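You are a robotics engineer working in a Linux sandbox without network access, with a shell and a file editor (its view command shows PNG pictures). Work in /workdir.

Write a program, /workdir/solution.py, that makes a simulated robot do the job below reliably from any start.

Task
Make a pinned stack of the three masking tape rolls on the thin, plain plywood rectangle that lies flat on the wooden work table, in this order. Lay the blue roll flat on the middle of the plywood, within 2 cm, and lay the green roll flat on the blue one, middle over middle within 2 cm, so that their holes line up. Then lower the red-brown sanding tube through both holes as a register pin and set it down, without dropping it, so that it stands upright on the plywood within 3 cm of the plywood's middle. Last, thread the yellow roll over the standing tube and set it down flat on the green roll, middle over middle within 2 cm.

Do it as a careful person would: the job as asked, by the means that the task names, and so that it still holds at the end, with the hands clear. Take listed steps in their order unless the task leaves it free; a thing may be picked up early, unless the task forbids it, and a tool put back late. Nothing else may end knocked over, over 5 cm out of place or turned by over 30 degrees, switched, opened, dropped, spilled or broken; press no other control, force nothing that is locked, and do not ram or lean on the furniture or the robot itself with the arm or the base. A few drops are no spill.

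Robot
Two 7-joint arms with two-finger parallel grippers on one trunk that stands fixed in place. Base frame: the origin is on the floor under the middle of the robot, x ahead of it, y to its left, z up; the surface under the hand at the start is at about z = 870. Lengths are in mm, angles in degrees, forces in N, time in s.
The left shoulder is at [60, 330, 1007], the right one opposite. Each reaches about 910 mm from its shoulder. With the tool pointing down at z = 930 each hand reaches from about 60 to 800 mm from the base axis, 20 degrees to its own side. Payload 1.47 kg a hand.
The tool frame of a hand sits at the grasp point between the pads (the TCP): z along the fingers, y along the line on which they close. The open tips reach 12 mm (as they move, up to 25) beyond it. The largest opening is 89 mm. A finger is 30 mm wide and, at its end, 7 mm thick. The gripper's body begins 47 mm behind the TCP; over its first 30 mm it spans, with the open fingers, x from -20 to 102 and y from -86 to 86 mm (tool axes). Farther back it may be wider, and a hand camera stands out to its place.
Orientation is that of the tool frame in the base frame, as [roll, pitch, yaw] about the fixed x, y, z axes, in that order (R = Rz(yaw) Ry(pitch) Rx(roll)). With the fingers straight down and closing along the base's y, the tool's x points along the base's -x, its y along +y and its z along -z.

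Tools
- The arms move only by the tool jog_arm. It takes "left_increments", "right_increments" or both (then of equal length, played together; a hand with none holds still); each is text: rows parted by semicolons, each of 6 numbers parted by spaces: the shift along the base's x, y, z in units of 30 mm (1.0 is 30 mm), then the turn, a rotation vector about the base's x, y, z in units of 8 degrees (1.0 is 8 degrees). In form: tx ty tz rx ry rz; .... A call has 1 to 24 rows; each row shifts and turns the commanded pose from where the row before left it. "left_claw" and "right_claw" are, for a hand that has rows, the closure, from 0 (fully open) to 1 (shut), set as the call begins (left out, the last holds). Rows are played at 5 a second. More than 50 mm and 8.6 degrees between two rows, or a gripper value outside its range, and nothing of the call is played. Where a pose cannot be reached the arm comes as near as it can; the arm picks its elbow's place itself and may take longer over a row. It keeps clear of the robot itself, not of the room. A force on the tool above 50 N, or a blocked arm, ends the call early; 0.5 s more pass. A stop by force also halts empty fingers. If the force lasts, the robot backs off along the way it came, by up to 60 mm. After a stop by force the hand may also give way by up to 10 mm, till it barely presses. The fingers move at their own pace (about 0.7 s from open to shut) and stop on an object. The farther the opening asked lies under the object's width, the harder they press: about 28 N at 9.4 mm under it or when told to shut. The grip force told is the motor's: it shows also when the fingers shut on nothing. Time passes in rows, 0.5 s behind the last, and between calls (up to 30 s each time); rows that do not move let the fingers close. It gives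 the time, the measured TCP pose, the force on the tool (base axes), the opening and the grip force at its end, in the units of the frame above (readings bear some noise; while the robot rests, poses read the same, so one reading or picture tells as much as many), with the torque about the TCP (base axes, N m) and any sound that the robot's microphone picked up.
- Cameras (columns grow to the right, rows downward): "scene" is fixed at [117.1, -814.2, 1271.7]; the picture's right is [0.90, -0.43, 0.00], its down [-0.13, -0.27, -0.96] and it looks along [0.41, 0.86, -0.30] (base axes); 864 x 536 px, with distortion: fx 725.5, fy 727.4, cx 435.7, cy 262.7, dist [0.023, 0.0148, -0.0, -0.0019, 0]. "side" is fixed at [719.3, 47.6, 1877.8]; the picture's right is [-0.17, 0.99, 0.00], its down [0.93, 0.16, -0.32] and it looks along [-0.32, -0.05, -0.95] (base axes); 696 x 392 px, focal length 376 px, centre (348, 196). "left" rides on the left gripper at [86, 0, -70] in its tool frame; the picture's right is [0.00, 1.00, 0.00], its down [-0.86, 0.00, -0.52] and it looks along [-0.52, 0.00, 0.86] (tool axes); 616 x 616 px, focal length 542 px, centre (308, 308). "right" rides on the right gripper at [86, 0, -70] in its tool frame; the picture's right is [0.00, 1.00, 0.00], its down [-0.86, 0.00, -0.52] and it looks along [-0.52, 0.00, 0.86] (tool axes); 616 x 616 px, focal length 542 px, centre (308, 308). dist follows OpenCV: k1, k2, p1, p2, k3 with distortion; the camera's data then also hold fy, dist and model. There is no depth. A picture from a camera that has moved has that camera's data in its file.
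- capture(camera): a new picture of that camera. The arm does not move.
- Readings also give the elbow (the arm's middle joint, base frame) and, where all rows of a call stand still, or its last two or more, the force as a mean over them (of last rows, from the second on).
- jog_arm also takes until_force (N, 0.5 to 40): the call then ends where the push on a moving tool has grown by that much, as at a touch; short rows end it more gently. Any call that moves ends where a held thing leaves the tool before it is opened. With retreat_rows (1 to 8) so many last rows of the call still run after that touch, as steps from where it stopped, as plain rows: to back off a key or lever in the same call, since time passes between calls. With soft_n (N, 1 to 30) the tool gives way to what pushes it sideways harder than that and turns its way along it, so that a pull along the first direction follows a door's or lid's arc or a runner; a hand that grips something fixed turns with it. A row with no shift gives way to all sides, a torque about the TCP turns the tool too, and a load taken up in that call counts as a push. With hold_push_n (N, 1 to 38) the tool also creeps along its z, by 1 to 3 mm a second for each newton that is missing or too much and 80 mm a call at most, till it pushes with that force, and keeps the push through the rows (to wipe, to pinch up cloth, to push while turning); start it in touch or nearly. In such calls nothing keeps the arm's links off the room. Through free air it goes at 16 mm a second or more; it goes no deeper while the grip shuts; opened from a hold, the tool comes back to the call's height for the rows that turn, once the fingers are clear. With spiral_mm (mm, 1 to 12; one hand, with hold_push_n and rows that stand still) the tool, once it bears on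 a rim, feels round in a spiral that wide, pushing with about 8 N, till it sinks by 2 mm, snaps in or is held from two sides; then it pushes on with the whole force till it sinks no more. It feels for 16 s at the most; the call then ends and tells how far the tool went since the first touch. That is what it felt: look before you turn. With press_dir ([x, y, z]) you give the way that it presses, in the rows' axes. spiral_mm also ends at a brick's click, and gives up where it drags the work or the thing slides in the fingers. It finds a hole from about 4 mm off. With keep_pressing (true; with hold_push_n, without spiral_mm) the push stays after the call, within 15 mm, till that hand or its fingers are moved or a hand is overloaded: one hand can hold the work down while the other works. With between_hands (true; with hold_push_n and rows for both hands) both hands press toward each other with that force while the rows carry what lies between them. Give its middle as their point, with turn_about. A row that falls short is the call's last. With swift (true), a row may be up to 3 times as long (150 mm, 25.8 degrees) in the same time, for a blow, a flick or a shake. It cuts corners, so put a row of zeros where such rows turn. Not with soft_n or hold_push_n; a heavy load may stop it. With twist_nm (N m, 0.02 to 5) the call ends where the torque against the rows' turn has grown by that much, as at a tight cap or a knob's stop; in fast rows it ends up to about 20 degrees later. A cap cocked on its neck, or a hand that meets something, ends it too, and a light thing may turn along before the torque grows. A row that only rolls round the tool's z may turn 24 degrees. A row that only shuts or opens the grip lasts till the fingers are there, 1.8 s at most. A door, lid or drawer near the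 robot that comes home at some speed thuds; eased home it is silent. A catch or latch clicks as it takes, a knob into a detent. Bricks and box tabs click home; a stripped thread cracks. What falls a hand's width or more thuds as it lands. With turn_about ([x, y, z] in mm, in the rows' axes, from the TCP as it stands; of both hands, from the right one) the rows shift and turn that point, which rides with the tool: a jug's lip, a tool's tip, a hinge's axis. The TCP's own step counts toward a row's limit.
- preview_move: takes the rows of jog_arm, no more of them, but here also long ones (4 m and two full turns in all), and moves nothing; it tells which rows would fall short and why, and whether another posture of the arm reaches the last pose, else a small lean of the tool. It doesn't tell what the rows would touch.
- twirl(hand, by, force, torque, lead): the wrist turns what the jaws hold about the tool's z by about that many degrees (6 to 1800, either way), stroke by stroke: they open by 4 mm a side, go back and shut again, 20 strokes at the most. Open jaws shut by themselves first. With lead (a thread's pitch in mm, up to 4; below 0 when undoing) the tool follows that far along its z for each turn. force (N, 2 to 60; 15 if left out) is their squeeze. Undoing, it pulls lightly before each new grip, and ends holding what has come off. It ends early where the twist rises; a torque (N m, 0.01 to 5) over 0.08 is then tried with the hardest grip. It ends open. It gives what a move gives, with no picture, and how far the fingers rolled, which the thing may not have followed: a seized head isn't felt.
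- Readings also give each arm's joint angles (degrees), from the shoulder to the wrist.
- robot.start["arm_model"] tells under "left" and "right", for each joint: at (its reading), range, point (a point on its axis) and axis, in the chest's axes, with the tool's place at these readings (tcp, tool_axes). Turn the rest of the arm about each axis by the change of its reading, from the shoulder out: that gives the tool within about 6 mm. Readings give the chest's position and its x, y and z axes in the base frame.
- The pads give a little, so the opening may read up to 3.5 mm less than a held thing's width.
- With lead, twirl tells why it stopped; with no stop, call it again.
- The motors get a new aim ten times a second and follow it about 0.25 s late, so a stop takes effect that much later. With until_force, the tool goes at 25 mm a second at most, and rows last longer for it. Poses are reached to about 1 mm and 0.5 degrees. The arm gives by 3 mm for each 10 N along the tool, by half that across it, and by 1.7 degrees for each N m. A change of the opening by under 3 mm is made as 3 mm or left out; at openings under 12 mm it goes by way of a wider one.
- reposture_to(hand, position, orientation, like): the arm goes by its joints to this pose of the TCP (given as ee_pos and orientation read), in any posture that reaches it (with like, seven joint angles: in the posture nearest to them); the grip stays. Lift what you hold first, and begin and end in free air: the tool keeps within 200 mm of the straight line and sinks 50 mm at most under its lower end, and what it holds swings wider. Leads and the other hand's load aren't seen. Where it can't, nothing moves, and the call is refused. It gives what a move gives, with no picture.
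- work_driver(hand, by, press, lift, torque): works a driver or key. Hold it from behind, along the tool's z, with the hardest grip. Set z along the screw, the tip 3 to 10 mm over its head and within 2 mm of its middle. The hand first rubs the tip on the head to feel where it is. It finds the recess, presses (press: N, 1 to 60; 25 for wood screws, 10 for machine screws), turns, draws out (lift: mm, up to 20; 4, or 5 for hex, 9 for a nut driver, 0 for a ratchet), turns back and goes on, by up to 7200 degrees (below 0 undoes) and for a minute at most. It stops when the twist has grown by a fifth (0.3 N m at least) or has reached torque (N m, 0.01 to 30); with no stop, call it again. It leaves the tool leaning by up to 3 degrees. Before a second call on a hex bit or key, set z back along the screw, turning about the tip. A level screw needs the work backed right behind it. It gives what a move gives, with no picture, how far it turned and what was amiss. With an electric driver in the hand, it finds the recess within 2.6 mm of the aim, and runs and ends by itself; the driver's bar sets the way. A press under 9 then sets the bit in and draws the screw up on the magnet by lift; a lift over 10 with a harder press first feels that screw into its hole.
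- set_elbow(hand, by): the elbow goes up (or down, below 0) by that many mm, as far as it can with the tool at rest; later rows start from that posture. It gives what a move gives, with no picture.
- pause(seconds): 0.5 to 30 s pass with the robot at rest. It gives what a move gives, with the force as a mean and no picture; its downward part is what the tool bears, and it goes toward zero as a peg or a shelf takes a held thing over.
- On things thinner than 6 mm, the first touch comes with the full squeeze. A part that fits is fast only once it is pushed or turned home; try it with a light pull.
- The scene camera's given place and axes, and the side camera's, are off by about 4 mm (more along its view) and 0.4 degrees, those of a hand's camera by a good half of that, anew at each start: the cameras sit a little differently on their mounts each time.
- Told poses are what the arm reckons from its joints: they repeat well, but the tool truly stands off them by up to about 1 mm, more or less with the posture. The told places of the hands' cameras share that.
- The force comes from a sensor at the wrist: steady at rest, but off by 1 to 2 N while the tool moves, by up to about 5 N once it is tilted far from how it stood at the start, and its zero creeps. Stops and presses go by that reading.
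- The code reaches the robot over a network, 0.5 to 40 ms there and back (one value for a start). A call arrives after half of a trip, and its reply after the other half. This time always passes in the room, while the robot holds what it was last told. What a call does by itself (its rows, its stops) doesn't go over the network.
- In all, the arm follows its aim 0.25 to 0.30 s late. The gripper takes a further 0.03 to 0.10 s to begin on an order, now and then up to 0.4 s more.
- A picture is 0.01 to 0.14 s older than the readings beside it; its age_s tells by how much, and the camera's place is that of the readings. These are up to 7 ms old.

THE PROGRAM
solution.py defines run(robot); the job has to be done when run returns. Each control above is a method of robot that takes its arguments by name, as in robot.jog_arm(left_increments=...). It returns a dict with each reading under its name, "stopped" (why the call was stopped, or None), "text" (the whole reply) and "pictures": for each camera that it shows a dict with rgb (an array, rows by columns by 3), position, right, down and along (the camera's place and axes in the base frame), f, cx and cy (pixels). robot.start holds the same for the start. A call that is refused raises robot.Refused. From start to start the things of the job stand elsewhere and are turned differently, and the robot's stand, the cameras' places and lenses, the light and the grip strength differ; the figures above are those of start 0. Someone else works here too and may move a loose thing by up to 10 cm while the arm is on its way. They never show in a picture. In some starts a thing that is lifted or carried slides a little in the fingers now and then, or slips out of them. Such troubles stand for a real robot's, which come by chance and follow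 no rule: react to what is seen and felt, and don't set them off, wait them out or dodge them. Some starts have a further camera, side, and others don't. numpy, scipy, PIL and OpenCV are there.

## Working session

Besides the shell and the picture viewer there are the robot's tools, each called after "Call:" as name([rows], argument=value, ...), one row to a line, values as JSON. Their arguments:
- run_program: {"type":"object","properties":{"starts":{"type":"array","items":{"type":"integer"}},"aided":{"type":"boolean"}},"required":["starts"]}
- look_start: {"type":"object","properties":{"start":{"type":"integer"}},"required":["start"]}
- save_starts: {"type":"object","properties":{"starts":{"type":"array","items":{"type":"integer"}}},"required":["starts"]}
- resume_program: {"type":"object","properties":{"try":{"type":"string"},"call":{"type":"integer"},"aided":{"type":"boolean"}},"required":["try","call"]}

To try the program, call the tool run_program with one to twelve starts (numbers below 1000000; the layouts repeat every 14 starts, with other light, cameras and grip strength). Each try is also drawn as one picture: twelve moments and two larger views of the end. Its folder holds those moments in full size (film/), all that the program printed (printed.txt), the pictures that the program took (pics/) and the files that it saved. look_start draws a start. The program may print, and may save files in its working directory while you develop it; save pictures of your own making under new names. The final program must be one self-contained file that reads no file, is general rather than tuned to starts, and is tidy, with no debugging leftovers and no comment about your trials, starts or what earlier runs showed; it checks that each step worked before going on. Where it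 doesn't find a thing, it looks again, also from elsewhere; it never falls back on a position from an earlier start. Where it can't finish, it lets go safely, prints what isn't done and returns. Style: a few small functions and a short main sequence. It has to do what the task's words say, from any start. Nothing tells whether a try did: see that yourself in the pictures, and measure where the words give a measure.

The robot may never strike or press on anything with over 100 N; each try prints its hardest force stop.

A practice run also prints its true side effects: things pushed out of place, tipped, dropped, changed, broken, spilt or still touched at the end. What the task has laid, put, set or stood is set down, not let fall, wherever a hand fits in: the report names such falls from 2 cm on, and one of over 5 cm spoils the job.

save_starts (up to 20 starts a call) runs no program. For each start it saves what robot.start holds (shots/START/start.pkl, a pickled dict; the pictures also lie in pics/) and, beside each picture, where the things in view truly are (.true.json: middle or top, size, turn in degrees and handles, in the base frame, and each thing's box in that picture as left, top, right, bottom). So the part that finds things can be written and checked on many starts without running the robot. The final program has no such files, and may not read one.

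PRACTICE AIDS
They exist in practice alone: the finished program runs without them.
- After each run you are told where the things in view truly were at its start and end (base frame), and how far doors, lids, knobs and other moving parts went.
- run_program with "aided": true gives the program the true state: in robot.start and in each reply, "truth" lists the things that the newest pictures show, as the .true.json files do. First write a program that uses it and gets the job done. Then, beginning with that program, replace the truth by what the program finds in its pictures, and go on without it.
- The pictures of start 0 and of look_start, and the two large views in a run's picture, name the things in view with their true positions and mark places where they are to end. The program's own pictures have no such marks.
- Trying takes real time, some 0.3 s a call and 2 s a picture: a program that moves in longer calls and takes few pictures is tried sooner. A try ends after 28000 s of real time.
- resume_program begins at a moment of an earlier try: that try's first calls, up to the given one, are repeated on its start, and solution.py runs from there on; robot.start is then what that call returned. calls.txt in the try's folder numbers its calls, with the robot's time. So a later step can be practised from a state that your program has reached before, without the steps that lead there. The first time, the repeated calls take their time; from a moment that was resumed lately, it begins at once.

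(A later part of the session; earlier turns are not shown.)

Call:
run_program(starts=[101,202,303,404,505,606,707,808,909,1010,1111,1212], aided=true)

```text
start 101: the program ran to its end; ended at 278 s after 184 calls; force stops 0; side effects: none; picture: runs/007_start101/film.png
truly, at the start (base frame, mm): masking tape roll middle [781.0, -129.0, 882.0], turned 60.0 degrees; plywood template middle [389.0, -58.0, 873.0], turned 79.0 degrees; masking tape roll middle [574.0, 47.0, 882.0], turned 86.0 degrees; sanding sleeve middle [288.0, 372.0, 925.0], turned 96.0 degrees; masking tape roll middle [779.0, 141.0, 882.0], turned 129.0 degrees; routing jig middle [395.0, -480.0, 895.0], turned 88.0 degrees; wide parts organizer second latch middle [363.0, 373.0, 963.0], turned to 0.0 degrees (shut 0.0, open 55.0); upper parts organizer second latch middle [395.0, 545.0, 1078.0], turned to 0.0 degrees (shut 0.0, open 55.0); hold-down block middle [725.0, -490.0, 900.0], turned 100.0 degrees; hold-down block middle [640.0, -300.0, 900.0], turned -100.0 degrees; wide parts organizer lid middle [535.0, 550.0, 976.0], turned to -0.0 degrees (shut 0.0, open 110.0); work table middle upper drawer middle [438.0, 190.0, 713.0], slid to 0.0 (shut 0.0, open 320.0)
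truly, at the end (base frame, mm): masking tape roll middle [389.0, -58.0, 888.0], turned 65.0 degrees; plywood template middle [389.0, -58.0, 873.0], turned 79.0 degrees; masking tape roll middle [388.0, -58.0, 912.0], turned 88.0 degrees; sanding sleeve middle [397.0, -59.0, 931.0], turned 72.0 degrees; masking tape roll middle [386.0, -57.0, 936.0], turned 82.0 degrees; upper parts organizer second latch middle [395.0, 545.0, 1078.0], turned to 0.0 degrees (shut 0.0, open 55.0); wide parts organizer second latch middle [363.0, 373.0, 963.0], turned to 0.0 degrees (shut 0.0, open 55.0)
truly, parts that move: wide parts organizer second latch turns from 0 (shut) to 55 (open) degrees: 0 at the start, 0 to 0 on the way, 0 at the end; upper parts organizer second latch turns from 0 (shut) to 55 (open) degrees: 0 at the start, 0 to 0 on the way, 0 at the end; wide parts organizer lid turns from 0 (shut) to 110 (open) degrees: -0 at the start, -0 to -0 on the way, -0 at the end; work table middle upper drawer slides from 0 (shut) to 320 (open) mm: 0 at the start, 0 to 0 on the way, 0 at the end; work table left upper drawer slides from 0 (shut) to 320 (open) mm: 0 at the start, 0 to 0 on the way, 0 at the end; upper parts organizer first latch turns from 0 (shut) to 55 (open) degrees: 0 at the start, 0 to 0 on the way, 0 at the end; wide parts organizer first latch turns from 0 (shut) to 55 (open) degrees: 0 at the start, 0 to 0 on the way, 0 at the end; upper parts organizer lid turns from 0 (shut) to 110 (open) degrees: -0 at the start, -0 to -0 on the way, -0 at the end
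Setback: the green roll is no longer where it was.
The stack is complete.

start 202: the program ran to its end; ended at 273 s after 178 calls; force stops 0; side effects: none; picture: runs/007_start202/film.png
truly, at the start (base frame, mm): masking tape roll middle [645.0, -127.0, 882.0], turned 4.0 degrees; plywood template middle [381.0, -136.0, 873.0], turned 16.0 degrees; masking tape roll middle [661.0, 10.0, 882.0], turned -96.0 degrees; sanding sleeve middle [551.0, 61.0, 925.0], turned 100.0 degrees; masking tape roll middle [668.0, 164.0, 882.0], turned 56.0 degrees; wide parts organizer second latch middle [363.0, 373.0, 963.0], turned to 0.0 degrees (shut 0.0, open 55.0); routing jig middle [395.0, -480.0, 895.0], turned 88.0 degrees; upper parts organizer second latch middle [395.0, 545.0, 1078.0], turned to 0.0 degrees (shut 0.0, open 55.0); hold-down block middle [640.0, -300.0, 900.0], turned -100.0 degrees
truly, at the end (base frame, mm): masking tape roll middle [382.0, -132.0, 888.0], turned 1.0 degrees; plywood template middle [381.0, -136.0, 873.0], turned 16.0 degrees; masking tape roll middle [380.0, -133.0, 912.0], turned -117.0 degrees; sanding sleeve middle [387.0, -132.0, 931.0], turned 80.0 degrees; masking tape roll middle [375.0, -133.0, 936.0], turned 3.0 degrees; upper parts organizer second latch middle [395.0, 545.0, 1078.0], turned to 0.0 degrees (shut 0.0, open 55.0); wide parts organizer second latch middle [363.0, 373.0, 963.0], turned to 0.0 degrees (shut 0.0, open 55.0)
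truly, parts that move: wide parts organizer second latch turns from 0 (shut) to 55 (open) degrees: 0 at the start, 0 to 0 on the way, 0 at the end; upper parts organizer second latch turns from 0 (shut) to 55 (open) degrees: 0 at the start, 0 to 0 on the way, 0 at the end; work table left upper drawer slides from 0 (shut) to 320 (open) mm: 0 at the start, 0 to 0 on the way, 0 at the end; work table middle upper drawer slides from 0 (shut) to 320 (open) mm: 0 at the start, 0 to 0 on the way, 0 at the end; wide parts organizer lid turns from 0 (shut) to 110 (open) degrees: -0 at the start, -0 to -0 on the way, -0 at the end
Setback: the blue roll is no longer where it was.
The stack is complete.

start 303: the program ran to its end; ended at 232 s after 158 calls; force stops 0; side effects: none; picture: runs/007_start303/film.png
truly, at the start (base frame, mm): masking tape roll middle [751.0, -173.0, 882.0], turned 139.0 degrees; plywood template middle [374.0, -137.0, 873.0], turned -90.0 degrees; masking tape roll middle [706.0, -2.0, 882.0], turned -74.0 degrees; sanding sleeve middle [440.0, 117.0, 925.0], turned 109.0 degrees; masking tape roll middle [555.0, 77.0, 882.0], turned 9.0 degrees; wide parts organizer second latch middle [363.0, 273.0, 963.0], turned to 0.0 degrees (shut 0.0, open 55.0); upper parts organizer second latch middle [395.0, 445.0, 1078.0], turned to 0.0 degrees (shut 0.0, open 55.0); wide parts organizer lid middle [535.0, 450.0, 976.0], turned to -0.0 degrees (shut 0.0, open 110.0); work table middle upper drawer middle [438.0, 90.0, 713.0], slid to 0.0 (shut 0.0, open 320.0); wide parts organizer middle [536.0, 442.0, 918.0], turned -83.0 degrees
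truly, at the end (base frame, mm): masking tape roll middle [375.0, -139.0, 888.0], turned 123.0 degrees; plywood template middle [374.0, -137.0, 873.0], turned -90.0 degrees; masking tape roll middle [377.0, -139.0, 912.0], turned -95.0 degrees; sanding sleeve middle [383.0, -140.0, 931.0], turned 93.0 degrees; masking tape roll middle [372.0, -141.0, 936.0], turned -35.0 degrees; upper parts organizer second latch middle [395.0, 445.0, 1078.0], turned to 0.0 degrees (shut 0.0, open 55.0); wide parts organizer second latch middle [363.0, 273.0, 963.0], turned to 0.0 degrees (shut 0.0, open 55.0); upper parts organizer first latch middle [374.0, 592.0, 1078.0], turned to 0.0 degrees (shut 0.0, open 55.0); upper parts organizer lid middle [575.0, 545.0, 1091.0], turned to -0.0 degrees (shut 0.0, open 110.0); wide parts organizer lid middle [535.0, 450.0, 976.0], turned to -0.0 degrees (shut 0.0, open 110.0)
truly, parts that move: wide parts organizer second latch turns from 0 (shut) to 55 (open) degrees: 0 at the start, 0 to 0 on the way, 0 at the end; upper parts organizer second latch turns from 0 (shut) to 55 (open) degrees: 0 at the start, 0 to 0 on the way, 0 at the end; wide parts organizer lid turns from 0 (shut) to 110 (open) degrees: -0 at the start, -0 to -0 on the way, -0 at the end; work table middle upper drawer slides from 0 (shut) to 320 (open) mm: 0 at the start, 0 to 0 on the way, 0 at the end; upper parts organizer first latch turns from 0 (shut) to 55 (open) degrees: 0 at the start, 0 to 0 on the way, 0 at the end; upper parts organizer lid turns from 0 (shut) to 110 (open) degrees: -0 at the start, -0 to -0 on the way, -0 at the end; work table left upper drawer slides from 0 (shut) to 320 (open) mm: 0 at the start, 0 to 0 on the way, 0 at the end
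The stack is complete.

start 404: the program ran to its end; ended at 270 s after 179 calls; force stops 0; side effects: none; picture: runs/007_start404/film.png
truly, at the start (base frame, mm): masking tape roll middle [560.0, -138.0, 882.0], turned 149.0 degrees; plywood template middle [347.0, -80.0, 873.0], turned -84.0 degrees; masking tape roll middle [771.0, 32.0, 882.0], turned 170.0 degrees; sanding sleeve middle [379.0, 178.0, 925.0], turned -70.0 degrees; masking tape roll middle [703.0, 175.0, 882.0], turned -95.0 degrees; wide parts organizer second latch middle [363.0, 373.0, 963.0], turned to 0.0 degrees (shut 0.0, open 55.0); upper parts organizer second latch middle [395.0, 545.0, 1078.0], turned to 0.0 degrees (shut 0.0, open 55.0); wide parts organizer lid middle [535.0, 550.0, 976.0], turned to -0.0 degrees (shut 0.0, open 110.0); routing jig middle [395.0, -480.0, 895.0], turned 88.0 degrees; hold-down block middle [640.0, -300.0, 900.0], turned -100.0 degrees; wide parts organizer middle [536.0, 542.0, 918.0], turned -83.0 degrees
truly, at the end (base frame, mm): masking tape roll middle [348.0, -79.0, 888.0], turned 142.0 degrees; plywood template middle [347.0, -80.0, 873.0], turned -84.0 degrees; masking tape roll middle [348.0, -80.0, 912.0], turned 137.0 degrees; sanding sleeve middle [355.0, -80.0, 931.0], turned -90.0 degrees; masking tape roll middle [344.0, -79.0, 936.0], turned -143.0 degrees; upper parts organizer second latch middle [395.0, 545.0, 1078.0], turned to 0.0 degrees (shut 0.0, open 55.0); wide parts organizer second latch middle [363.0, 373.0, 963.0], turned to 0.0 degrees (shut 0.0, open 55.0)
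truly, parts that move: wide parts organizer second latch turns from 0 (shut) to 55 (open) degrees: 0 at the start, 0 to 0 on the way, 0 at the end; upper parts organizer second latch turns from 0 (shut) to 55 (open) degrees: 0 at the start, 0 to 0 on the way, 0 at the end; wide parts organizer lid turns from 0 (shut) to 110 (open) degrees: -0 at the start, -0 to -0 on the way, -0 at the end; work table left upper drawer slides from 0 (shut) to 320 (open) mm: 0 at the start, 0 to 0 on the way, 0 at the end; work table middle upper drawer slides from 0 (shut) to 320 (open) mm: 0 at the start, 0 to 0 on the way, 0 at the end
Setback: the fingers met something on their way to the blue roll.
The stack is complete.

start 505: the program ran to its end; ended at 227 s after 158 calls; force stops 0; side effects: none; picture: runs/007_start505/film.png
truly, at the start (base frame, mm): masking tape roll middle [659.0, -171.0, 882.0], turned -155.0 degrees; plywood template middle [358.0, -93.0, 873.0], turned -108.0 degrees; masking tape roll middle [674.0, -14.0, 882.0], turned 175.0 degrees; sanding sleeve middle [392.0, 167.0, 925.0], turned 165.0 degrees; masking tape roll middle [539.0, 136.0, 882.0], turned 178.0 degrees; wide parts organizer second latch middle [363.0, 323.0, 963.0], turned to 0.0 degrees (shut 0.0, open 55.0); upper parts organizer second latch middle [395.0, 495.0, 1078.0], turned to 0.0 degrees (shut 0.0, open 55.0); hold-down block middle [640.0, -350.0, 900.0], turned -100.0 degrees; work table middle upper drawer middle [438.0, 140.0, 713.0], slid to 0.0 (shut 0.0, open 320.0); wide parts organizer lid middle [535.0, 500.0, 976.0], turned to -0.0 degrees (shut 0.0, open 110.0)
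truly, at the end (base frame, mm): masking tape roll middle [362.0, -93.0, 888.0], turned -153.0 degrees; plywood template middle [358.0, -93.0, 873.0], turned -108.0 degrees; masking tape roll middle [363.0, -93.0, 912.0], turned 173.0 degrees; sanding sleeve middle [369.0, -93.0, 931.0], turned 145.0 degrees; masking tape roll middle [357.0, -95.0, 936.0], turned 147.0 degrees; upper parts organizer second latch middle [395.0, 495.0, 1078.0], turned to 0.0 degrees (shut 0.0, open 55.0); wide parts organizer second latch middle [363.0, 323.0, 963.0], turned to 0.0 degrees (shut 0.0, open 55.0); upper parts organizer first latch middle [374.0, 642.0, 1078.0], turned to 0.0 degrees (shut 0.0, open 55.0); upper parts organizer lid middle [575.0, 595.0, 1091.0], turned to -0.0 degrees (shut 0.0, open 110.0)
truly, parts that move: wide parts organizer second latch turns from 0 (shut) to 55 (open) degrees: 0 at the start, 0 to 0 on the way, 0 at the end; upper parts organizer second latch turns from 0 (shut) to 55 (open) degrees: 0 at the start, 0 to 0 on the way, 0 at the end; work table middle upper drawer slides from 0 (shut) to 320 (open) mm: 0 at the start, 0 to 0 on the way, 0 at the end; wide parts organizer lid turns from 0 (shut) to 110 (open) degrees: -0 at the start, -0 to -0 on the way, -0 at the end; upper parts organizer first latch turns from 0 (shut) to 55 (open) degrees: 0 at the start, 0 to 0 on the way, 0 at the end; upper parts organizer lid turns from 0 (shut) to 110 (open) degrees: -0 at the start, -0 to -0 on the way, -0 at the end; work table left upper drawer slides from 0 (shut) to 320 (open) mm: 0 at the start, 0 to 0 on the way, 0 at the end
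The stack is complete.

start 606: the program ran to its end; ended at 234 s after 158 calls; force stops 0; side effects: none; picture: runs/007_start606/film.png
truly, at the start (base frame, mm): masking tape roll middle [617.0, -181.0, 882.0], turned -7.0 degrees; plywood template middle [403.0, -146.0, 873.0], turned 74.0 degrees; masking tape roll middle [660.0, -26.0, 882.0], turned 88.0 degrees; sanding sleeve middle [529.0, 125.0, 925.0], turned -149.0 degrees; masking tape roll middle [807.0, 63.0, 882.0], turned -119.0 degrees; routing jig middle [445.0, -530.0, 895.0], turned 88.0 degrees; wide parts organizer second latch middle [413.0, 323.0, 963.0], turned to 0.0 degrees (shut 0.0, open 55.0); upper parts organizer second latch middle [445.0, 495.0, 1078.0], turned to 0.0 degrees (shut 0.0, open 55.0)
truly, at the end (base frame, mm): masking tape roll middle [406.0, -144.0, 888.0], turned -14.0 degrees; plywood template middle [403.0, -146.0, 873.0], turned 74.0 degrees; masking tape roll middle [408.0, -142.0, 912.0], turned 73.0 degrees; sanding sleeve middle [416.0, -140.0, 931.0], turned 176.0 degrees; masking tape roll middle [405.0, -142.0, 936.0], turned -141.0 degrees; upper parts organizer second latch middle [445.0, 495.0, 1078.0], turned to 0.0 degrees (shut 0.0, open 55.0); wide parts organizer second latch middle [413.0, 323.0, 963.0], turned to 0.0 degrees (shut 0.0, open 55.0); upper parts organizer first latch middle [424.0, 642.0, 1078.0], turned to 0.0 degrees (shut 0.0, open 55.0)
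truly, parts that move: wide parts organizer second latch turns from 0 (shut) to 55 (open) degrees: 0 at the start, 0 to 0 on the way, 0 at the end; upper parts organizer second latch turns from 0 (shut) to 55 (open) degrees: 0 at the start, 0 to 0 on the way, 0 at the end; upper parts organizer first latch turns from 0 (shut) to 55 (open) degrees: 0 at the start, 0 to 0 on the way, 0 at the end; work table left upper drawer slides from 0 (shut) to 320 (open) mm: 0 at the start, 0 to 0 on the way, 0 at the end; work table middle upper drawer slides from 0 (shut) to 320 (open) mm: 0 at the start, 0 to 0 on the way, 0 at the end; wide parts organizer lid turns from 0 (shut) to 110 (open) degrees: -0 at the start, -0 to -0 on the way, -0 at the end
The stack is complete.

start 707: the program ran to its end; ended at 235 s after 158 calls; force stops 0; side effects: none; picture: runs/007_start707/film.png
truly, at the start (base frame, mm): masking tape roll middle [697.0, -56.0, 882.0], turned 37.0 degrees; plywood template middle [309.0, 47.0, 873.0], turned 110.0 degrees; masking tape roll middle [524.0, 84.0, 882.0], turned -94.0 degrees; sanding sleeve middle [480.0, 272.0, 925.0], turned -145.0 degrees; masking tape roll middle [694.0, 153.0, 882.0], turned 134.0 degrees; routing jig middle [345.0, -430.0, 895.0], turned 88.0 degrees; hold-down block middle [590.0, -250.0, 900.0], turned -100.0 degrees; wide parts organizer second latch middle [313.0, 423.0, 963.0], turned to 0.0 degrees (shut 0.0, open 55.0); spring clamp middle [680.0, -309.0, 879.0], turned 170.0 degrees; hold-down block middle [675.0, -440.0, 900.0], turned 100.0 degrees; parts tub middle [700.0, -205.0, 895.0], turned 93.0 degrees; upper parts organizer second latch middle [345.0, 595.0,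 1078.0], turned to 0.0 degrees (shut 0.0, open 55.0); wide parts organizer lid middle [485.0, 600.0, 976.0], turned to -0.0 degrees (shut 0.0, open 110.0); work table middle upper drawer middle [388.0, 240.0, 713.0], slid to 0.0 (shut 0.0, open 320.0); wide parts organizer middle [486.0, 592.0, 918.0], turned -83.0 degrees
truly, at the end (base frame, mm): masking tape roll middle [308.0, 40.0, 888.0], turned 68.0 degrees; plywood template middle [309.0, 47.0, 873.0], turned 111.0 degrees; masking tape roll middle [310.0, 39.0, 912.0], turned -103.0 degrees; sanding sleeve middle [317.0, 40.0, 931.0], turned -176.0 degrees; masking tape roll middle [306.0, 34.0, 936.0], turned 126.0 degrees; upper parts organizer second latch middle [345.0, 595.0, 1078.0], turned to 0.0 degrees (shut 0.0, open 55.0); wide parts organizer second latch middle [313.0, 423.0, 963.0], turned to 0.0 degrees (shut 0.0, open 55.0)
truly, parts that move: wide parts organizer second latch turns from 0 (shut) to 55 (open) degrees: 0 at the start, 0 to 0 on the way, 0 at the end; upper parts organizer second latch turns from 0 (shut) to 55 (open) degrees: 0 at the start, 0 to 0 on the way, 0 at the end; wide parts organizer lid turns from 0 (shut) to 110 (open) degrees: -0 at the start, -0 to -0 on the way, -0 at the end; work table middle upper drawer slides from 0 (shut) to 320 (open) mm: 0 at the start, 0 to 0 on the way, 0 at the end; work table middle lower drawer slides from 0 (shut) to 320 (open) mm: 0 at the start, 0 to 0 on the way, 0 at the end; work table left upper drawer slides from 0 (shut) to 320 (open) mm: 0 at the start, 0 to 0 on the way, 0 at the end; upper parts organizer lid turns from 0 (shut) to 110 (open) degrees: -0 at the start, -0 to -0 on the way, -0 at the end
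The stack is complete.

start 808: the program ran to its end; ended at 236 s after 158 calls; force stops 0; side effects: none; picture: runs/007_start808/film.png
truly, at the start (base frame, mm): masking tape roll middle [803.0, -73.0, 882.0], turned 68.0 degrees; plywood template middle [428.0, -38.0, 873.0], turned 110.0 degrees; masking tape roll middle [622.0, -2.0, 882.0], turned -94.0 degrees; sanding sleeve middle [375.0, 162.0, 925.0], turned -50.0 degrees; masking tape roll middle [667.0, 166.0, 882.0], turned 38.0 degrees; wide parts organizer second latch middle [413.0, 373.0, 963.0], turned to 0.0 degrees (shut 0.0, open 55.0); upper parts organizer second latch middle [445.0, 545.0, 1078.0], turned to 0.0 degrees (shut 0.0, open 55.0); routing jig middle [445.0, -480.0, 895.0], turned 88.0 degrees; hold-down block middle [690.0, -300.0, 900.0], turned -100.0 degrees
truly, at the end (base frame, mm): masking tape roll middle [431.0, -40.0, 888.0], turned 78.0 degrees; plywood template middle [428.0, -38.0, 873.0], turned 110.0 degrees; masking tape roll middle [431.0, -41.0, 912.0], turned -92.0 degrees; sanding sleeve middle [436.0, -40.0, 931.0], turned -70.0 degrees; masking tape roll middle [423.0, -42.0, 936.0], turned 2.0 degrees; upper parts organizer second latch middle [445.0, 545.0, 1078.0], turned to 0.0 degrees (shut 0.0, open 55.0); wide parts organizer second latch middle [413.0, 373.0, 963.0], turned to 0.0 degrees (shut 0.0, open 55.0)
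truly, parts that move: wide parts organizer second latch turns from 0 (shut) to 55 (open) degrees: 0 at the start, 0 to 0 on the way, 0 at the end; upper parts organizer second latch turns from 0 (shut) to 55 (open) degrees: 0 at the start, 0 to 0 on the way, 0 at the end; work table middle upper drawer slides from 0 (shut) to 320 (open) mm: 0 at the start, 0 to 0 on the way, 0 at the end; work table left upper drawer slides from 0 (shut) to 320 (open) mm: 0 at the start, 0 to 0 on the way, 0 at the end; wide parts organizer lid turns from 0 (shut) to 110 (open) degrees: -0 at the start, -0 to -0 on the way, -0 at the end
The stack is complete.

start 909: the program ran to its end; ended at 266 s after 178 calls; force stops 0; side effects: none; picture: runs/007_start909/film.png
truly, at the start (base frame, mm): masking tape roll middle [714.0, -32.0, 882.0], turned 4.0 degrees; plywood template middle [415.0, -17.0, 873.0], turned -90.0 degrees; masking tape roll middle [573.0, 60.0, 882.0], turned -85.0 degrees; sanding sleeve middle [395.0, 194.0, 925.0], turned 110.0 degrees; masking tape roll middle [797.0, 166.0, 882.0], turned 131.0 degrees; wide parts organizer second latch middle [413.0, 373.0, 963.0], turned to 0.0 degrees (shut 0.0, open 55.0); upper parts organizer second latch middle [445.0, 545.0, 1078.0], turned to 0.0 degrees (shut 0.0, open 55.0); work table middle upper drawer middle [488.0, 190.0, 713.0], slid to 0.0 (shut 0.0, open 320.0)
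truly, at the end (base frame, mm): masking tape roll middle [417.0, -15.0, 888.0], turned 20.0 degrees; plywood template middle [415.0, -17.0, 873.0], turned -90.0 degrees; masking tape roll middle [418.0, -15.0, 912.0], turned -105.0 degrees; sanding sleeve middle [424.0, -15.0, 931.0], turned 85.0 degrees; masking tape roll middle [411.0, -17.0, 936.0], turned 92.0 degrees; upper parts organizer second latch middle [445.0, 545.0, 1078.0], turned to 0.0 degrees (shut 0.0, open 55.0); wide parts organizer second latch middle [413.0, 373.0, 963.0], turned to 0.0 degrees (shut 0.0, open 55.0)
truly, parts that move: wide parts organizer second latch turns from 0 (shut) to 55 (open) degrees: 0 at the start, 0 to 0 on the way, 0 at the end; upper parts organizer second latch turns from 0 (shut) to 55 (open) degrees: 0 at the start, 0 to 0 on the way, 0 at the end; work table middle upper drawer slides from 0 (shut) to 320 (open) mm: 0 at the start, 0 to 0 on the way, 0 at the end; work table left upper drawer slides from 0 (shut) to 320 (open) mm: 0 at the start, 0 to 0 on the way, 0 at the end; wide parts organizer lid turns from 0 (shut) to 110 (open) degrees: -0 at the start, -0 to -0 on the way, -0 at the end
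Setback: the green roll is no longer where it was.
The stack is complete.

start 1010: the program ran to its end; ended at 243 s after 158 calls; force stops 0; side effects: none; picture: runs/007_start1010/film.png
truly, at the start (base frame, mm): masking tape roll middle [618.0, -168.0, 882.0], turned -75.0 degrees; plywood template middle [364.0, -76.0, 873.0], turned -91.0 degrees; masking tape roll middle [702.0, -15.0, 882.0], turned 93.0 degrees; sanding sleeve middle [602.0, 49.0, 925.0], turned -128.0 degrees; masking tape roll middle [670.0, 158.0, 882.0], turned 13.0 degrees; routing jig middle [395.0, -480.0, 895.0], turned 88.0 degrees; wide parts organizer second latch middle [363.0, 373.0, 963.0], turned to 0.0 degrees (shut 0.0, open 55.0); upper parts organizer second latch middle [395.0, 545.0, 1078.0], turned to 0.0 degrees (shut 0.0, open 55.0)
truly, at the end (base frame, mm): masking tape roll middle [368.0, -78.0, 888.0], turned -72.0 degrees; plywood template middle [364.0, -76.0, 873.0], turned -91.0 degrees; masking tape roll middle [368.0, -77.0, 912.0], turned 120.0 degrees; sanding sleeve middle [374.0, -76.0, 931.0], turned -148.0 degrees; masking tape roll middle [364.0, -77.0, 936.0], turned -22.0 degrees; upper parts organizer second latch middle [395.0, 545.0, 1078.0], turned to 0.0 degrees (shut 0.0, open 55.0); wide parts organizer second latch middle [363.0, 373.0, 963.0], turned to 0.0 degrees (shut 0.0, open 55.0)
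truly, parts that move: wide parts organizer second latch turns from 0 (shut) to 55 (open) degrees: 0 at the start, 0 to 0 on the way, 0 at the end; upper parts organizer second latch turns from 0 (shut) to 55 (open) degrees: 0 at the start, 0 to 0 on the way, 0 at the end; work table left upper drawer slides from 0 (shut) to 320 (open) mm: 0 at the start, 0 to 0 on the way, 0 at the end; work table middle upper drawer slides from 0 (shut) to 320 (open) mm: 0 at the start, 0 to 0 on the way, 0 at the end; wide parts organizer lid turns from 0 (shut) to 110 (open) degrees: -0 at the start, -0 to -0 on the way, -0 at the end
The stack is complete.

start 1111: the program ran to its end; ended at 230 s after 158 calls; force stops 0; side effects: none; picture: runs/007_start1111/film.png
truly, at the start (base frame, mm): masking tape roll middle [561.0, -124.0, 882.0], turned 173.0 degrees; plywood template middle [315.0, -8.0, 873.0], turned 89.0 degrees; masking tape roll middle [561.0, 7.0, 882.0], turned 93.0 degrees; sanding sleeve middle [486.0, 211.0, 925.0], turned -64.0 degrees; masking tape roll middle [710.0, 169.0, 882.0], turned 144.0 degrees; hold-down block middle [590.0, -300.0, 900.0], turned -100.0 degrees; routing jig middle [345.0, -480.0, 895.0], turned 88.0 degrees; wide parts organizer second latch middle [315.0, 372.0, 963.0], turned to 0.0 degrees (shut 0.0, open 55.0); spring clamp middle [680.0, -359.0, 879.0], turned 170.0 degrees; parts tub middle [700.0, -255.0, 895.0], turned 93.0 degrees; hold-down block middle [675.0, -490.0, 900.0], turned 100.0 degrees; upper parts organizer second latch middle [346.0, 544.0, 1078.0], turned to 0.0 degrees (shut 0.0, open 55.0); wide parts organizer lid middle [486.0, 550.0, 976.0], turned to -0.0 degrees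 (shut 0.0, open 110.0)
truly, at the end (base frame, mm): masking tape roll middle [313.0, -6.0, 888.0], turned 168.0 degrees; plywood template middle [315.0, -8.0, 873.0], turned 89.0 degrees; masking tape roll middle [314.0, -6.0, 912.0], turned 72.0 degrees; sanding sleeve middle [320.0, -8.0, 931.0], turned -59.0 degrees; masking tape roll middle [310.0, -11.0, 936.0], turned 119.0 degrees; upper parts organizer second latch middle [346.0, 544.0, 1078.0], turned to 0.0 degrees (shut 0.0, open 55.0); wide parts organizer second latch middle [315.0, 372.0, 963.0], turned to 0.0 degrees (shut 0.0, open 55.0)
truly, parts that move: wide parts organizer second latch turns from 0 (shut) to 55 (open) degrees: 0 at the start, 0 to 0 on the way, 0 at the end; upper parts organizer second latch turns from 0 (shut) to 55 (open) degrees: 0 at the start, 0 to 0 on the way, 0 at the end; wide parts organizer lid turns from 0 (shut) to 110 (open) degrees: -0 at the start, -0 to -0 on the way, -0 at the end; work table middle upper drawer slides from 0 (shut) to 320 (open) mm: 0 at the start, 0 to 0 on the way, 0 at the end; work table left upper drawer slides from 0 (shut) to 320 (open) mm: 0 at the start, 0 to 0 on the way, 0 at the end; upper parts organizer lid turns from 0 (shut) to 110 (open) degrees: -0 at the start, -0 to -0 on the way, -0 at the end
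The stack is complete.

start 1212: the program ran to its end; ended at 267 s after 180 calls; force stops 0; side effects: none; picture: runs/007_start1212/film.png
truly, at the start (base frame, mm): masking tape roll middle [655.0, -153.0, 882.0], turned -118.0 degrees; plywood template middle [449.0, 60.0, 873.0], turned -84.0 degrees; masking tape roll middle [620.0, 14.0, 882.0], turned -179.0 degrees; sanding sleeve middle [554.0, 228.0, 925.0], turned -89.0 degrees; masking tape roll middle [688.0, 175.0, 882.0], turned 121.0 degrees; wide parts organizer second latch middle [413.0, 373.0, 963.0], turned to 0.0 degrees (shut 0.0, open 55.0); routing jig middle [445.0, -480.0, 895.0], turned 88.0 degrees; hold-down block middle [775.0, -490.0, 900.0], turned 100.0 degrees
truly, at the end (base frame, mm): masking tape roll middle [446.0, 64.0, 888.0], turned -98.0 degrees; plywood template middle [449.0, 60.0, 873.0], turned -84.0 degrees; masking tape roll middle [446.0, 64.0, 912.0], turned -160.0 degrees; sanding sleeve middle [454.0, 66.0, 931.0], turned -114.0 degrees; masking tape roll middle [444.0, 58.0, 936.0], turned 94.0 degrees; wide parts organizer second latch middle [413.0, 373.0, 963.0], turned to 0.0 degrees (shut 0.0, open 55.0)
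truly, parts that move: wide parts organizer second latch turns from 0 (shut) to 55 (open) degrees: 0 at the start, 0 to 0 on the way, 0 at the end; work table left upper drawer slides from 0 (shut) to 320 (open) mm: 0 at the start, 0 to 0 on the way, 0 at the end; work table middle upper drawer slides from 0 (shut) to 320 (open) mm: 0 at the start, 0 to 0 on the way, 0 at the end; wide parts organizer lid turns from 0 (shut) to 110 (open) degrees: -0 at the start, -0 to -0 on the way, -0 at the end; upper parts organizer lid turns from 0 (shut) to 110 (open) degrees: -0 at the start, -0 to -0 on the way, -0 at the end
Setback: the green roll is not in the fingers.
The stack is complete.
```

```bash
cd /workdir; ls; wc -l src/*.py solution.py; cat build.sh; ls runs 2>/dev/null | tail -20
```

```text
__pycache__
build.sh
dev
lst.py
pics
runs
shots
solution.py
src
start0
  384 src/a_see.py
  414 src/b_move.py
   61 src/z_debug.py
  859 solution.py
 1718 total
#!/bin/bash
cd /workdir
if [ "$1" = final ]; then cat src/a_see.py src/b_move.py > solution.py; else cat src/a_see.py src/b_move.py src/z_debug.py > solution.py; fi
python3 -m py_compile solution.py && wc -l solution.py
006_start13
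006_start14
006_start15
006_start16
006_start17
006_start4
006_start6
006_start9
007_start101
007_start1010
007_start1111
007_start1212
007_start202
007_start303
007_start404
007_start505
007_start606
007_start707
007_start808
007_start909
```

```bash
cd /workdir; cat src/a_see.py
```

```text
"""Stack three tape rolls on a plywood sheet, with a sanding tube as the register pin.

Each round surveys the table with the hand cameras, takes the first step that is not
yet done and carries it out, so that a thing that was moved or lost is simply found
and fetched again. Lengths are in mm and angles in degrees, in the base frame.
"""
from collections import namedtuple
from contextlib import suppress
from itertools import dropwhile, product

import cv2
import numpy as np
from scipy.spatial.transform import Rotation

UP = np.array([0.0, 0.0, 1.0])
TABLE = 870.0
SHEET_SIZE = (250.0, 170.0)
SHEET_TOP = TABLE + 6.0
CLUTTER_TOP = TABLE + 130.0       # taken as the height of whatever else is on the table

Shape = namedtuple("Shape", "radius wall height shut_to")
ROLL = Shape(54.5, 17.0, 24.0, shut_to=0.0)
TUBE = Shape(18.5, 37.0, 110.0, shut_to=28.0)  # counts as solid: its bore plays no part

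# The steps in their order, with the height of each thing's underside in the stack.
SEATS = {"blue": SHEET_TOP, "green": SHEET_TOP + ROLL.height,
         "tube": SHEET_TOP, "yellow": SHEET_TOP + 2 * ROLL.height}
LABELS = {"blue": "blue roll", "green": "green roll", "tube": "sanding tube", "yellow": "yellow roll"}


class Setback(Exception):
    """A step did not go as planned."""


# ---------------------------------------------------------------- geometry

def unit(vector):
    return vector / np.linalg.norm(vector, axis=-1, keepdims=True)


def apart(a, b):
    """Distance between two points as seen from above."""
    return np.hypot(*(a[:2] - b[:2]))


def upright_to(axis):
    """The least turn that takes the vertical onto an axis."""
    return Rotation.align_vectors([axis], [UP])[0]


class Thing(namedtuple("Thing", "name centre axis")):
    """A roll or the tube, as a thick-walled cylinder."""

    @property
    def shape(self):
        return TUBE if self.name == "tube" else ROLL

    @property
    def lean(self):
        return np.degrees(np.arccos(min(1.0, abs(self.axis[2]))))

    @property
    def half_height(self):
        lean = np.radians(self.lean)
        return self.shape.height / 2 * np.cos(lean) + self.shape.radius * np.sin(lean)

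    @property
    def bottom(self):
        return self.centre[2] - self.half_height

    def resting(self, place, bottom, axis=UP):
        """The same thing over a place, with its underside at the given height."""
        thing = self._replace(axis=axis)
        return thing._replace(centre=np.r_[place[:2], bottom + thing.half_height])

    def gap(self, points):
        """Distance of points from the surface, negative inside."""
        radius, wall, height, _ = self.shape
        offset = points - self.centre
        along = offset @ self.axis
        across = np.sqrt(np.abs(np.einsum("...i,...i", offset, offset) - along ** 2))
        return np.maximum(np.abs(across - radius + wall / 2) - wall / 2, np.abs(along) - height / 2)

    def balls(self):
        """The thing as a helix of small balls (x, y, z, radius) just under its surface."""
        size, angle = 8.0, np.linspace(0, 8 * np.pi, 57)
        radius, reach = self.shape.radius - size, self.shape.height / 2 - size
        local = np.c_[radius * np.cos(angle), radius * np.sin(angle), np.linspace(-reach, reach, len(angle))]
        return np.c_[self.centre + upright_to(self.axis).apply(local), np.full(len(angle), size)]


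# ---------------------------------------------------------------- seeing

def grown(mask, pixels):
    disc = cv2.getStructuringElement(cv2.MORPH_ELLIPSE, (2 * pixels + 1, 2 * pixels + 1))
    return cv2.dilate(mask.astype(np.uint8), disc) > 0


def without_specks(mask, pixels):
    return grown(~grown(~mask, pixels), pixels)


def blobs(mask, join):
    """Pixel coordinates of a mask's larger patches; patches close together count as one."""
    count, labels = cv2.connectedComponents(grown(mask, join).astype(np.uint8))
    labels = labels * mask
    sizes = np.bincount(labels.ravel(), minlength=count)
    return [cv2.findNonZero((labels == n).astype(np.uint8)).reshape(-1, 2)
            for n in 1 + np.argsort(-sizes[1:])[:4] if sizes[n] > 80]


def filled(mask):
    """Fill each patch out to its hull, which takes in a roll's hole or the tube's dark mouth."""
    full = np.zeros(mask.shape, np.uint8)
    for pixels in blobs(mask, 2):
        cv2.fillConvexPoly(full, cv2.convexHull(pixels), 1)
    return full > 0


class View:
    """A hand camera's picture, sorted by colour into the task's things and bare wood."""

    WOOD = np.array([0.19, 0.27])  # log(red / green) and log(green / blue) of the table

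    def __init__(self, picture, cast=None):
        self.origin = np.array(picture["position"])
        self.axes = np.array([picture["right"], picture["down"], picture["along"]])
        self.focal, self.middle = picture["f"], np.array([picture["cx"], picture["cy"]])
        logs = np.log(cv2.GaussianBlur(picture["rgb"].astype(np.float32), (0, 0), 1.2) + 4)
        self.light, tint = logs[..., 0], logs[..., :2] - logs[..., 1:]
        woody = (np.abs(tint - self.WOOD).max(axis=2) < 0.16) & (self.light > np.log(90))
        if cast is None:
            cast = np.median(tint[woody], axis=0) - self.WOOD if woody.any() else np.zeros(2)
        self.cast = cast
        red, yellow = np.moveaxis(tint - cast, 2, 0)
        shade = np.interp(self.light, np.log([70, 140]), [1, 0])  # wood in shade looks yellower
        self.masks = {
            "blue": without_specks((yellow < -0.15) & (red + yellow < -0.33), 1),
            "green": without_specks((red < -0.17) & (yellow - red > 0.64), 1),
            "yellow": without_specks((yellow > 0.62 + 0.5 * shade) & (np.abs(red - 0.28) < 0.25), 1),
            "tube": filled((red > 0.3) & (red - yellow > 0.17) & (self.light > np.log(30))
                           & ~grown((red - yellow > 0.6) & (self.light > np.log(45)), 5))}
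        self.any_thing = np.any([filled(mask) for mask in self.masks.values()], axis=0)
        self.wood = ((red > 0.125) & (yellow > 0.13) & (yellow < 0.58) & (np.abs(yellow - red - 0.08) < 0.15)
                     & (self.light > np.log(55)))
        self.warmth = red + yellow - self.WOOD.sum()  # about 0 on the table and 0.11 on the plywood

    def rays(self, pixels):
        return unit(np.c_[(pixels - self.middle) / self.focal, np.ones(len(pixels))] @ self.axes)

    def on_level(self, pixels, height):
        rays = self.rays(pixels)
        return self.origin + rays * (height - self.origin[2]) / rays[:, 2:]

    def slopes(self, points):
        local = (points - self.origin) @ self.axes.T
        return local[..., :2] / np.maximum(local[..., 2:], 1.0)

    def sample(self, image, points):
        """The values that an image of this view has at points in space; NaN outside it."""
        pixels = (self.middle + self.focal * self.slopes(points)).astype(np.float32)
        values = cv2.remap(image.astype(np.float32), pixels.reshape(-1, pixels.shape[-2], 2), None,
                           cv2.INTER_LINEAR, borderValue=np.nan)
        return values.reshape(points.shape[:-1])

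    def behind_fingers(self, points):
        """Whether the wide open fingers may hide these points."""
        slopes = self.slopes(points)
        return (np.abs(slopes[..., 0]) > 0.33) & (slopes[..., 1] > 0.13)

    def outline(self, name):
        """Rays along the border of a colour, and whether each is a free edge against wood."""
        mask = self.masks[name]
        border = grown(mask, 1) & grown(~mask, 1)
        free = grown(self.wood & ~grown(mask, 2), 5)
        rows, columns = np.nonzero(border)
        return self.rays(np.c_[columns, rows]), free[rows, columns]

    def misses(self, thing, rays, samples=160):
        """By how much rays pass a thing's silhouette; negative where they hit it."""
        depths = (rays @ (thing.centre - self.origin))[:, None] + np.linspace(-62, 62, samples)
        return thing.gap(self.origin + rays[:, None] * depths[..., None]).min(axis=1)


def fit(view, guess, rise=0.0, lean=0.0):
    """Move a guess till its silhouette matches the picture; None if it cannot be made to.

    Its height and lean are expected to be off by about `rise` and `lean`. An edge that
    does not border on wood may be where something hides the thing, so it need only lie
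    within the silhouette.
    """
    rays, free = view.outline(guess.name)
    near = np.flatnonzero(view.misses(guess, rays, 20) < 25)
    if len(near) < 50:
        return None
    near = near[np.linspace(0, len(near) - 1, 160).astype(int)]
    rays, free = rays[near], free[near]
    # The last two unknowns are the camera's error along its view and the blur of the edges.
    spread = np.array([30.0, 30.0, rise, lean, lean, 2.5, 0.5])
    across = np.radians(upright_to(guess.axis).as_matrix().T[:2])

    def moved(change, farther=0.0):
        centre = guess.centre + change[:3] + farther * view.axes[2]
        return Thing(guess.name, centre, unit(guess.axis + change[3:5] @ across))

    def errors(change):
        misses = view.misses(moved(change, change[5]), rays) - change[6]
        return np.where(free, misses, np.maximum(misses, -1.5))

    change, loose = np.zeros(len(spread)), spread > 0
    stiffness = np.diag(3 / spread[loose] ** 2)
    for scale in (12, 12, 8, 8, 5, 5, 3, 3, 2, 2, 1, 1, 1):
        now = errors(change)
        slope = np.array([errors(change + step) - errors(change - step) for step in np.diag(loose / 2)[loose]])
        weighted = slope / (1 + (now / scale) ** 2)
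        change[loose] -= np.linalg.solve(weighted @ slope.T + stiffness + 0.3 * np.eye(loose.sum()),
                                         weighted @ now + stiffness @ change[loose])
    thing = moved(change)
    matched = np.mean(np.abs(errors(change)) < 2.5)
    bare = np.mean(view.sample(view.wood & ~view.masks[guess.name], thing.balls()[:, :3]) > 0.5)
    return thing if matched > 0.85 and bare < 0.1 and abs(change[5]) < 12 else None


def visible_part(view, thing):
    return np.mean(view.sample(view.masks[thing.name], thing.balls()[:, :3]) > 0.5)


def settled(view, thing, floor):
    """Fit a thing anew as resting squarely on a floor, or on rolls lying there, if it seems to."""
    if thing.name == "tube":
        level, slack = floor, 30
    else:
        level, slack = floor + ROLL.height * max(0, round((thing.centre[2] - floor) / ROLL.height - 0.5)), 9
    if thing.lean < 7:
        rest = thing.resting(thing.centre, level)
    elif thing.name == "tube" and thing.lean > 75:
        rest, slack = thing.resting(thing.centre, level, unit(thing.axis * [1, 1, 0])), 12
    else:
        return thing
    return abs(rest.centre[2] - thing.centre[2]) < slack and fit(view, rest) or thing


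def guesses(view, name):
    """Ways in which the patches of a thing's colour could be that thing."""
    for pixels in blobs(view.masks[name], 8):
        thing = Thing(name, np.zeros(3), UP)
        points = view.on_level(pixels, TABLE + thing.half_height)[:, :2].astype(np.float32)
        middle = np.array(cv2.minEnclosingCircle(points)[0])
        lengthwise = np.r_[np.linalg.eigh(np.cov(points.T))[1][:, 1], 0]
        sideways = np.cross(lengthwise, UP)
        toward = lengthwise if name == "tube" else sideways
        for axis in (UP, toward, unit(UP + toward), unit(UP - toward)):
            yield thing.resting(middle, TABLE, axis)


def search(views, name):
    """Find a thing wherever and however it lies; gives it with the view that shows most of it."""
    best, most = (None, None), 0.45
    for view in views:
        for guess in guesses(view, name):
            thing = fit(view, guess, rise=15, lean=15)
            if thing and thing.bottom > TABLE - 30 and visible_part(view, thing) > most:
                best, most = (thing, view), visible_part(view, thing)
                break
    return best


def edges_on(view, grid):
    """Over a grid of points: how sharply it gets brighter inward, and how unlike plywood it is."""
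    light = np.where(view.behind_fingers(grid), np.nan, view.sample(view.light, grid))
    slope = np.dstack(np.gradient(light))
    weight = np.sum(slope ** 2, axis=2, keepdims=True) ** 3
    slope = cv2.GaussianBlur(slope * weight, (5, 5), 1.5) / (cv2.GaussianBlur(weight, (5, 5), 1.5) + 1e-30)[..., None]
    size = np.linalg.norm(slope, axis=2) + 1e-9
    sharp = np.clip(size / 0.02 - 1, 0, 1)
    off_things = 1 - view.sample(grown(view.any_thing, 12), grid)
    up_y, up_x = np.nan_to_num(np.moveaxis(slope, 2, 0) * sharp / size * off_things)
    pale = np.clip(0.25 - 5 * view.sample(view.warmth, grid), 0, 0.25)
    unlike = np.nan_to_num(np.max([sharp, pale, 1 - view.sample(view.wood, grid)], axis=0) * off_things)
    # Summed over an area, the inflow tells how much of its border gets brighter inward.
    return -np.gradient(up_y, axis=0) - np.gradient(up_x, axis=1), unlike


def find_sheet(view):
    """How well a plain, bright rectangle of the plywood's size fits at best, and its middle."""
    step = 2.0
    x, y = np.meshgrid(np.arange(100, 860, step), np.arange(-380, 380, step) + view.origin[1])
    grid = np.dstack([x, y, np.full(x.shape, SHEET_TOP)])
    inflow, unlike = edges_on(view, grid)
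    patch = np.dstack(np.meshgrid(*[np.arange(-80, 81) * step] * 2))
    score = np.zeros(x.shape)
    for angle in np.radians(np.arange(0, 180, 2)):
        axes = np.array([[np.cos(angle), -np.sin(angle)], [np.sin(angle), np.cos(angle)]])
        depth = (np.divide(SHEET_SIZE, 2) - np.abs(patch @ axes)).min(axis=2)
        whole, inner = np.clip(depth / step + 0.5, 0, 1), depth > 10
        edged = cv2.filter2D(inflow, -1, whole) * step / (2 * sum(SHEET_SIZE))
        score = np.maximum(score, edged - 3 * cv2.filter2D(unlike, -1, inner / inner.sum()))
    return score.max(), grid.reshape(-1, 3)[score.argmax()]


def clutter_distance(view):
    """For each pixel over the table, how far it is from all but bare wood and the task's things."""
    rows, columns = np.indices(view.wood.shape).reshape(2, -1)
    points = view.on_level(np.c_[columns, rows], TABLE).reshape(*view.wood.shape, 3)
    near_edge = np.percentile(points[view.wood, 0], 2) if view.wood.any() else np.inf
    unseen = view.behind_fingers(points) | (points[..., 0] < near_edge + 20)
    clutter = without_specks(~view.wood & ~grown(view.any_thing, 7) & ~unseen, 3)
    distance = cv2.distanceTransform((~clutter).astype(np.uint8), cv2.DIST_L2, 3)
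    return np.where(unseen, np.nan, np.minimum(distance, 200))


class Scene:
    """What views from above show: the plywood, the things and the clutter."""

    def __init__(self, earlier):
        self.earlier = earlier.seen if earlier else {}
        self.views, self.clutter = [], []
        self.sheet, self.sheet_view, self.sheet_score = None, None, 0.45
        self.seen = {}    # the things as these views show them
        self.things = {}  # the same, kept up to date by closer looks

    def add(self, views):
        for view in views:
            self.views.append(view)
            self.clutter.append(clutter_distance(view))
            score, middle = find_sheet(view)
            if score > self.sheet_score:
                self.sheet, self.sheet_view, self.sheet_score = middle, view, score
        self.seen = {}
        for name in reversed(SEATS if self.sheet_view else {}):
            thing = self.covered(name) or self.in_stack(name) or self.anywhere(name)
            if thing:
                self.seen[name] = thing
        self.things = dict(self.seen)

    def floor(self, place):
        return SHEET_TOP if apart(place, self.sheet) < 120 else TABLE

    def in_stack(self, name):
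        thing = fit(self.sheet_view, Thing(name, None, UP).resting(self.sheet, SEATS[name]))
        return thing if thing and visible_part(self.sheet_view, thing) > 0.5 else None

    def anywhere(self, name):
        thing, view = search(self.views, name)
        return thing and settled(view, thing, self.floor(thing.centre))

    def covered(self, name):
        """The thing as the survey before showed it, if another now lies over that place."""
        thing = self.earlier.get(name)
        hidden = thing and any(apart(thing.centre, other.centre) < 40 and other.bottom > thing.centre[2]
                               for other in self.seen.values())
        return thing if hidden else None

    def track(self, view, thing):
        """Measure a thing again from close by; it has to be about where it was."""
        near = fit(view, thing)
        if thing.lean > 0:
            near = fit(view, thing, rise=8, lean=8)
            near = near and settled(view, near, self.floor(near.centre))
        if not near or apart(near.centre, thing.centre) > 15:
            raise Setback(f"the {LABELS[thing.name]} is no longer where it was")
        self.things[thing.name] = near
        return near

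    def thing_gaps(self, balls, apart_from):
        """How far balls (x, y, z, radius) are from the nearest of the task's other things."""
        gaps = [thing.gap(balls[:, :3]) for name, thing in self.things.items() if name != apart_from]
        return np.min(gaps + [np.full(len(balls), 200.0)], axis=0) - balls[:, 3]

    def clutter_gaps(self, balls):
        """How far balls are from clutter: a place is free if any view sees wood behind it."""
        points = balls[:, :3]
        gaps = np.fmax.reduce([view.sample(distance, points) * ((points - view.origin) @ view.axes[2]) / view.focal
                               for view, distance in zip(self.views, self.clutter)])
        return np.maximum(np.nan_to_num(gaps, nan=200), points[:, 2] - CLUTTER_TOP) - balls[:, 3]


    def free_place(self, thing):
        """A place on the bare table, off the plywood and near the thing, where it can be put aside."""
        places = np.array(list(product(np.arange(self.sheet[0], 720, 20), range(-200, 201, 20), [TABLE])))
        balls = np.c_[places, np.full(len(places), ROLL.radius)]
        room = np.min([self.thing_gaps(balls, thing.name), self.clutter_gaps(balls),
                       np.linalg.norm(places - self.sheet, axis=1) - 190], axis=0)
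        return places[np.argmax(np.minimum(room, 35) - np.linalg.norm(places - thing.centre, axis=1) / 20)]
```

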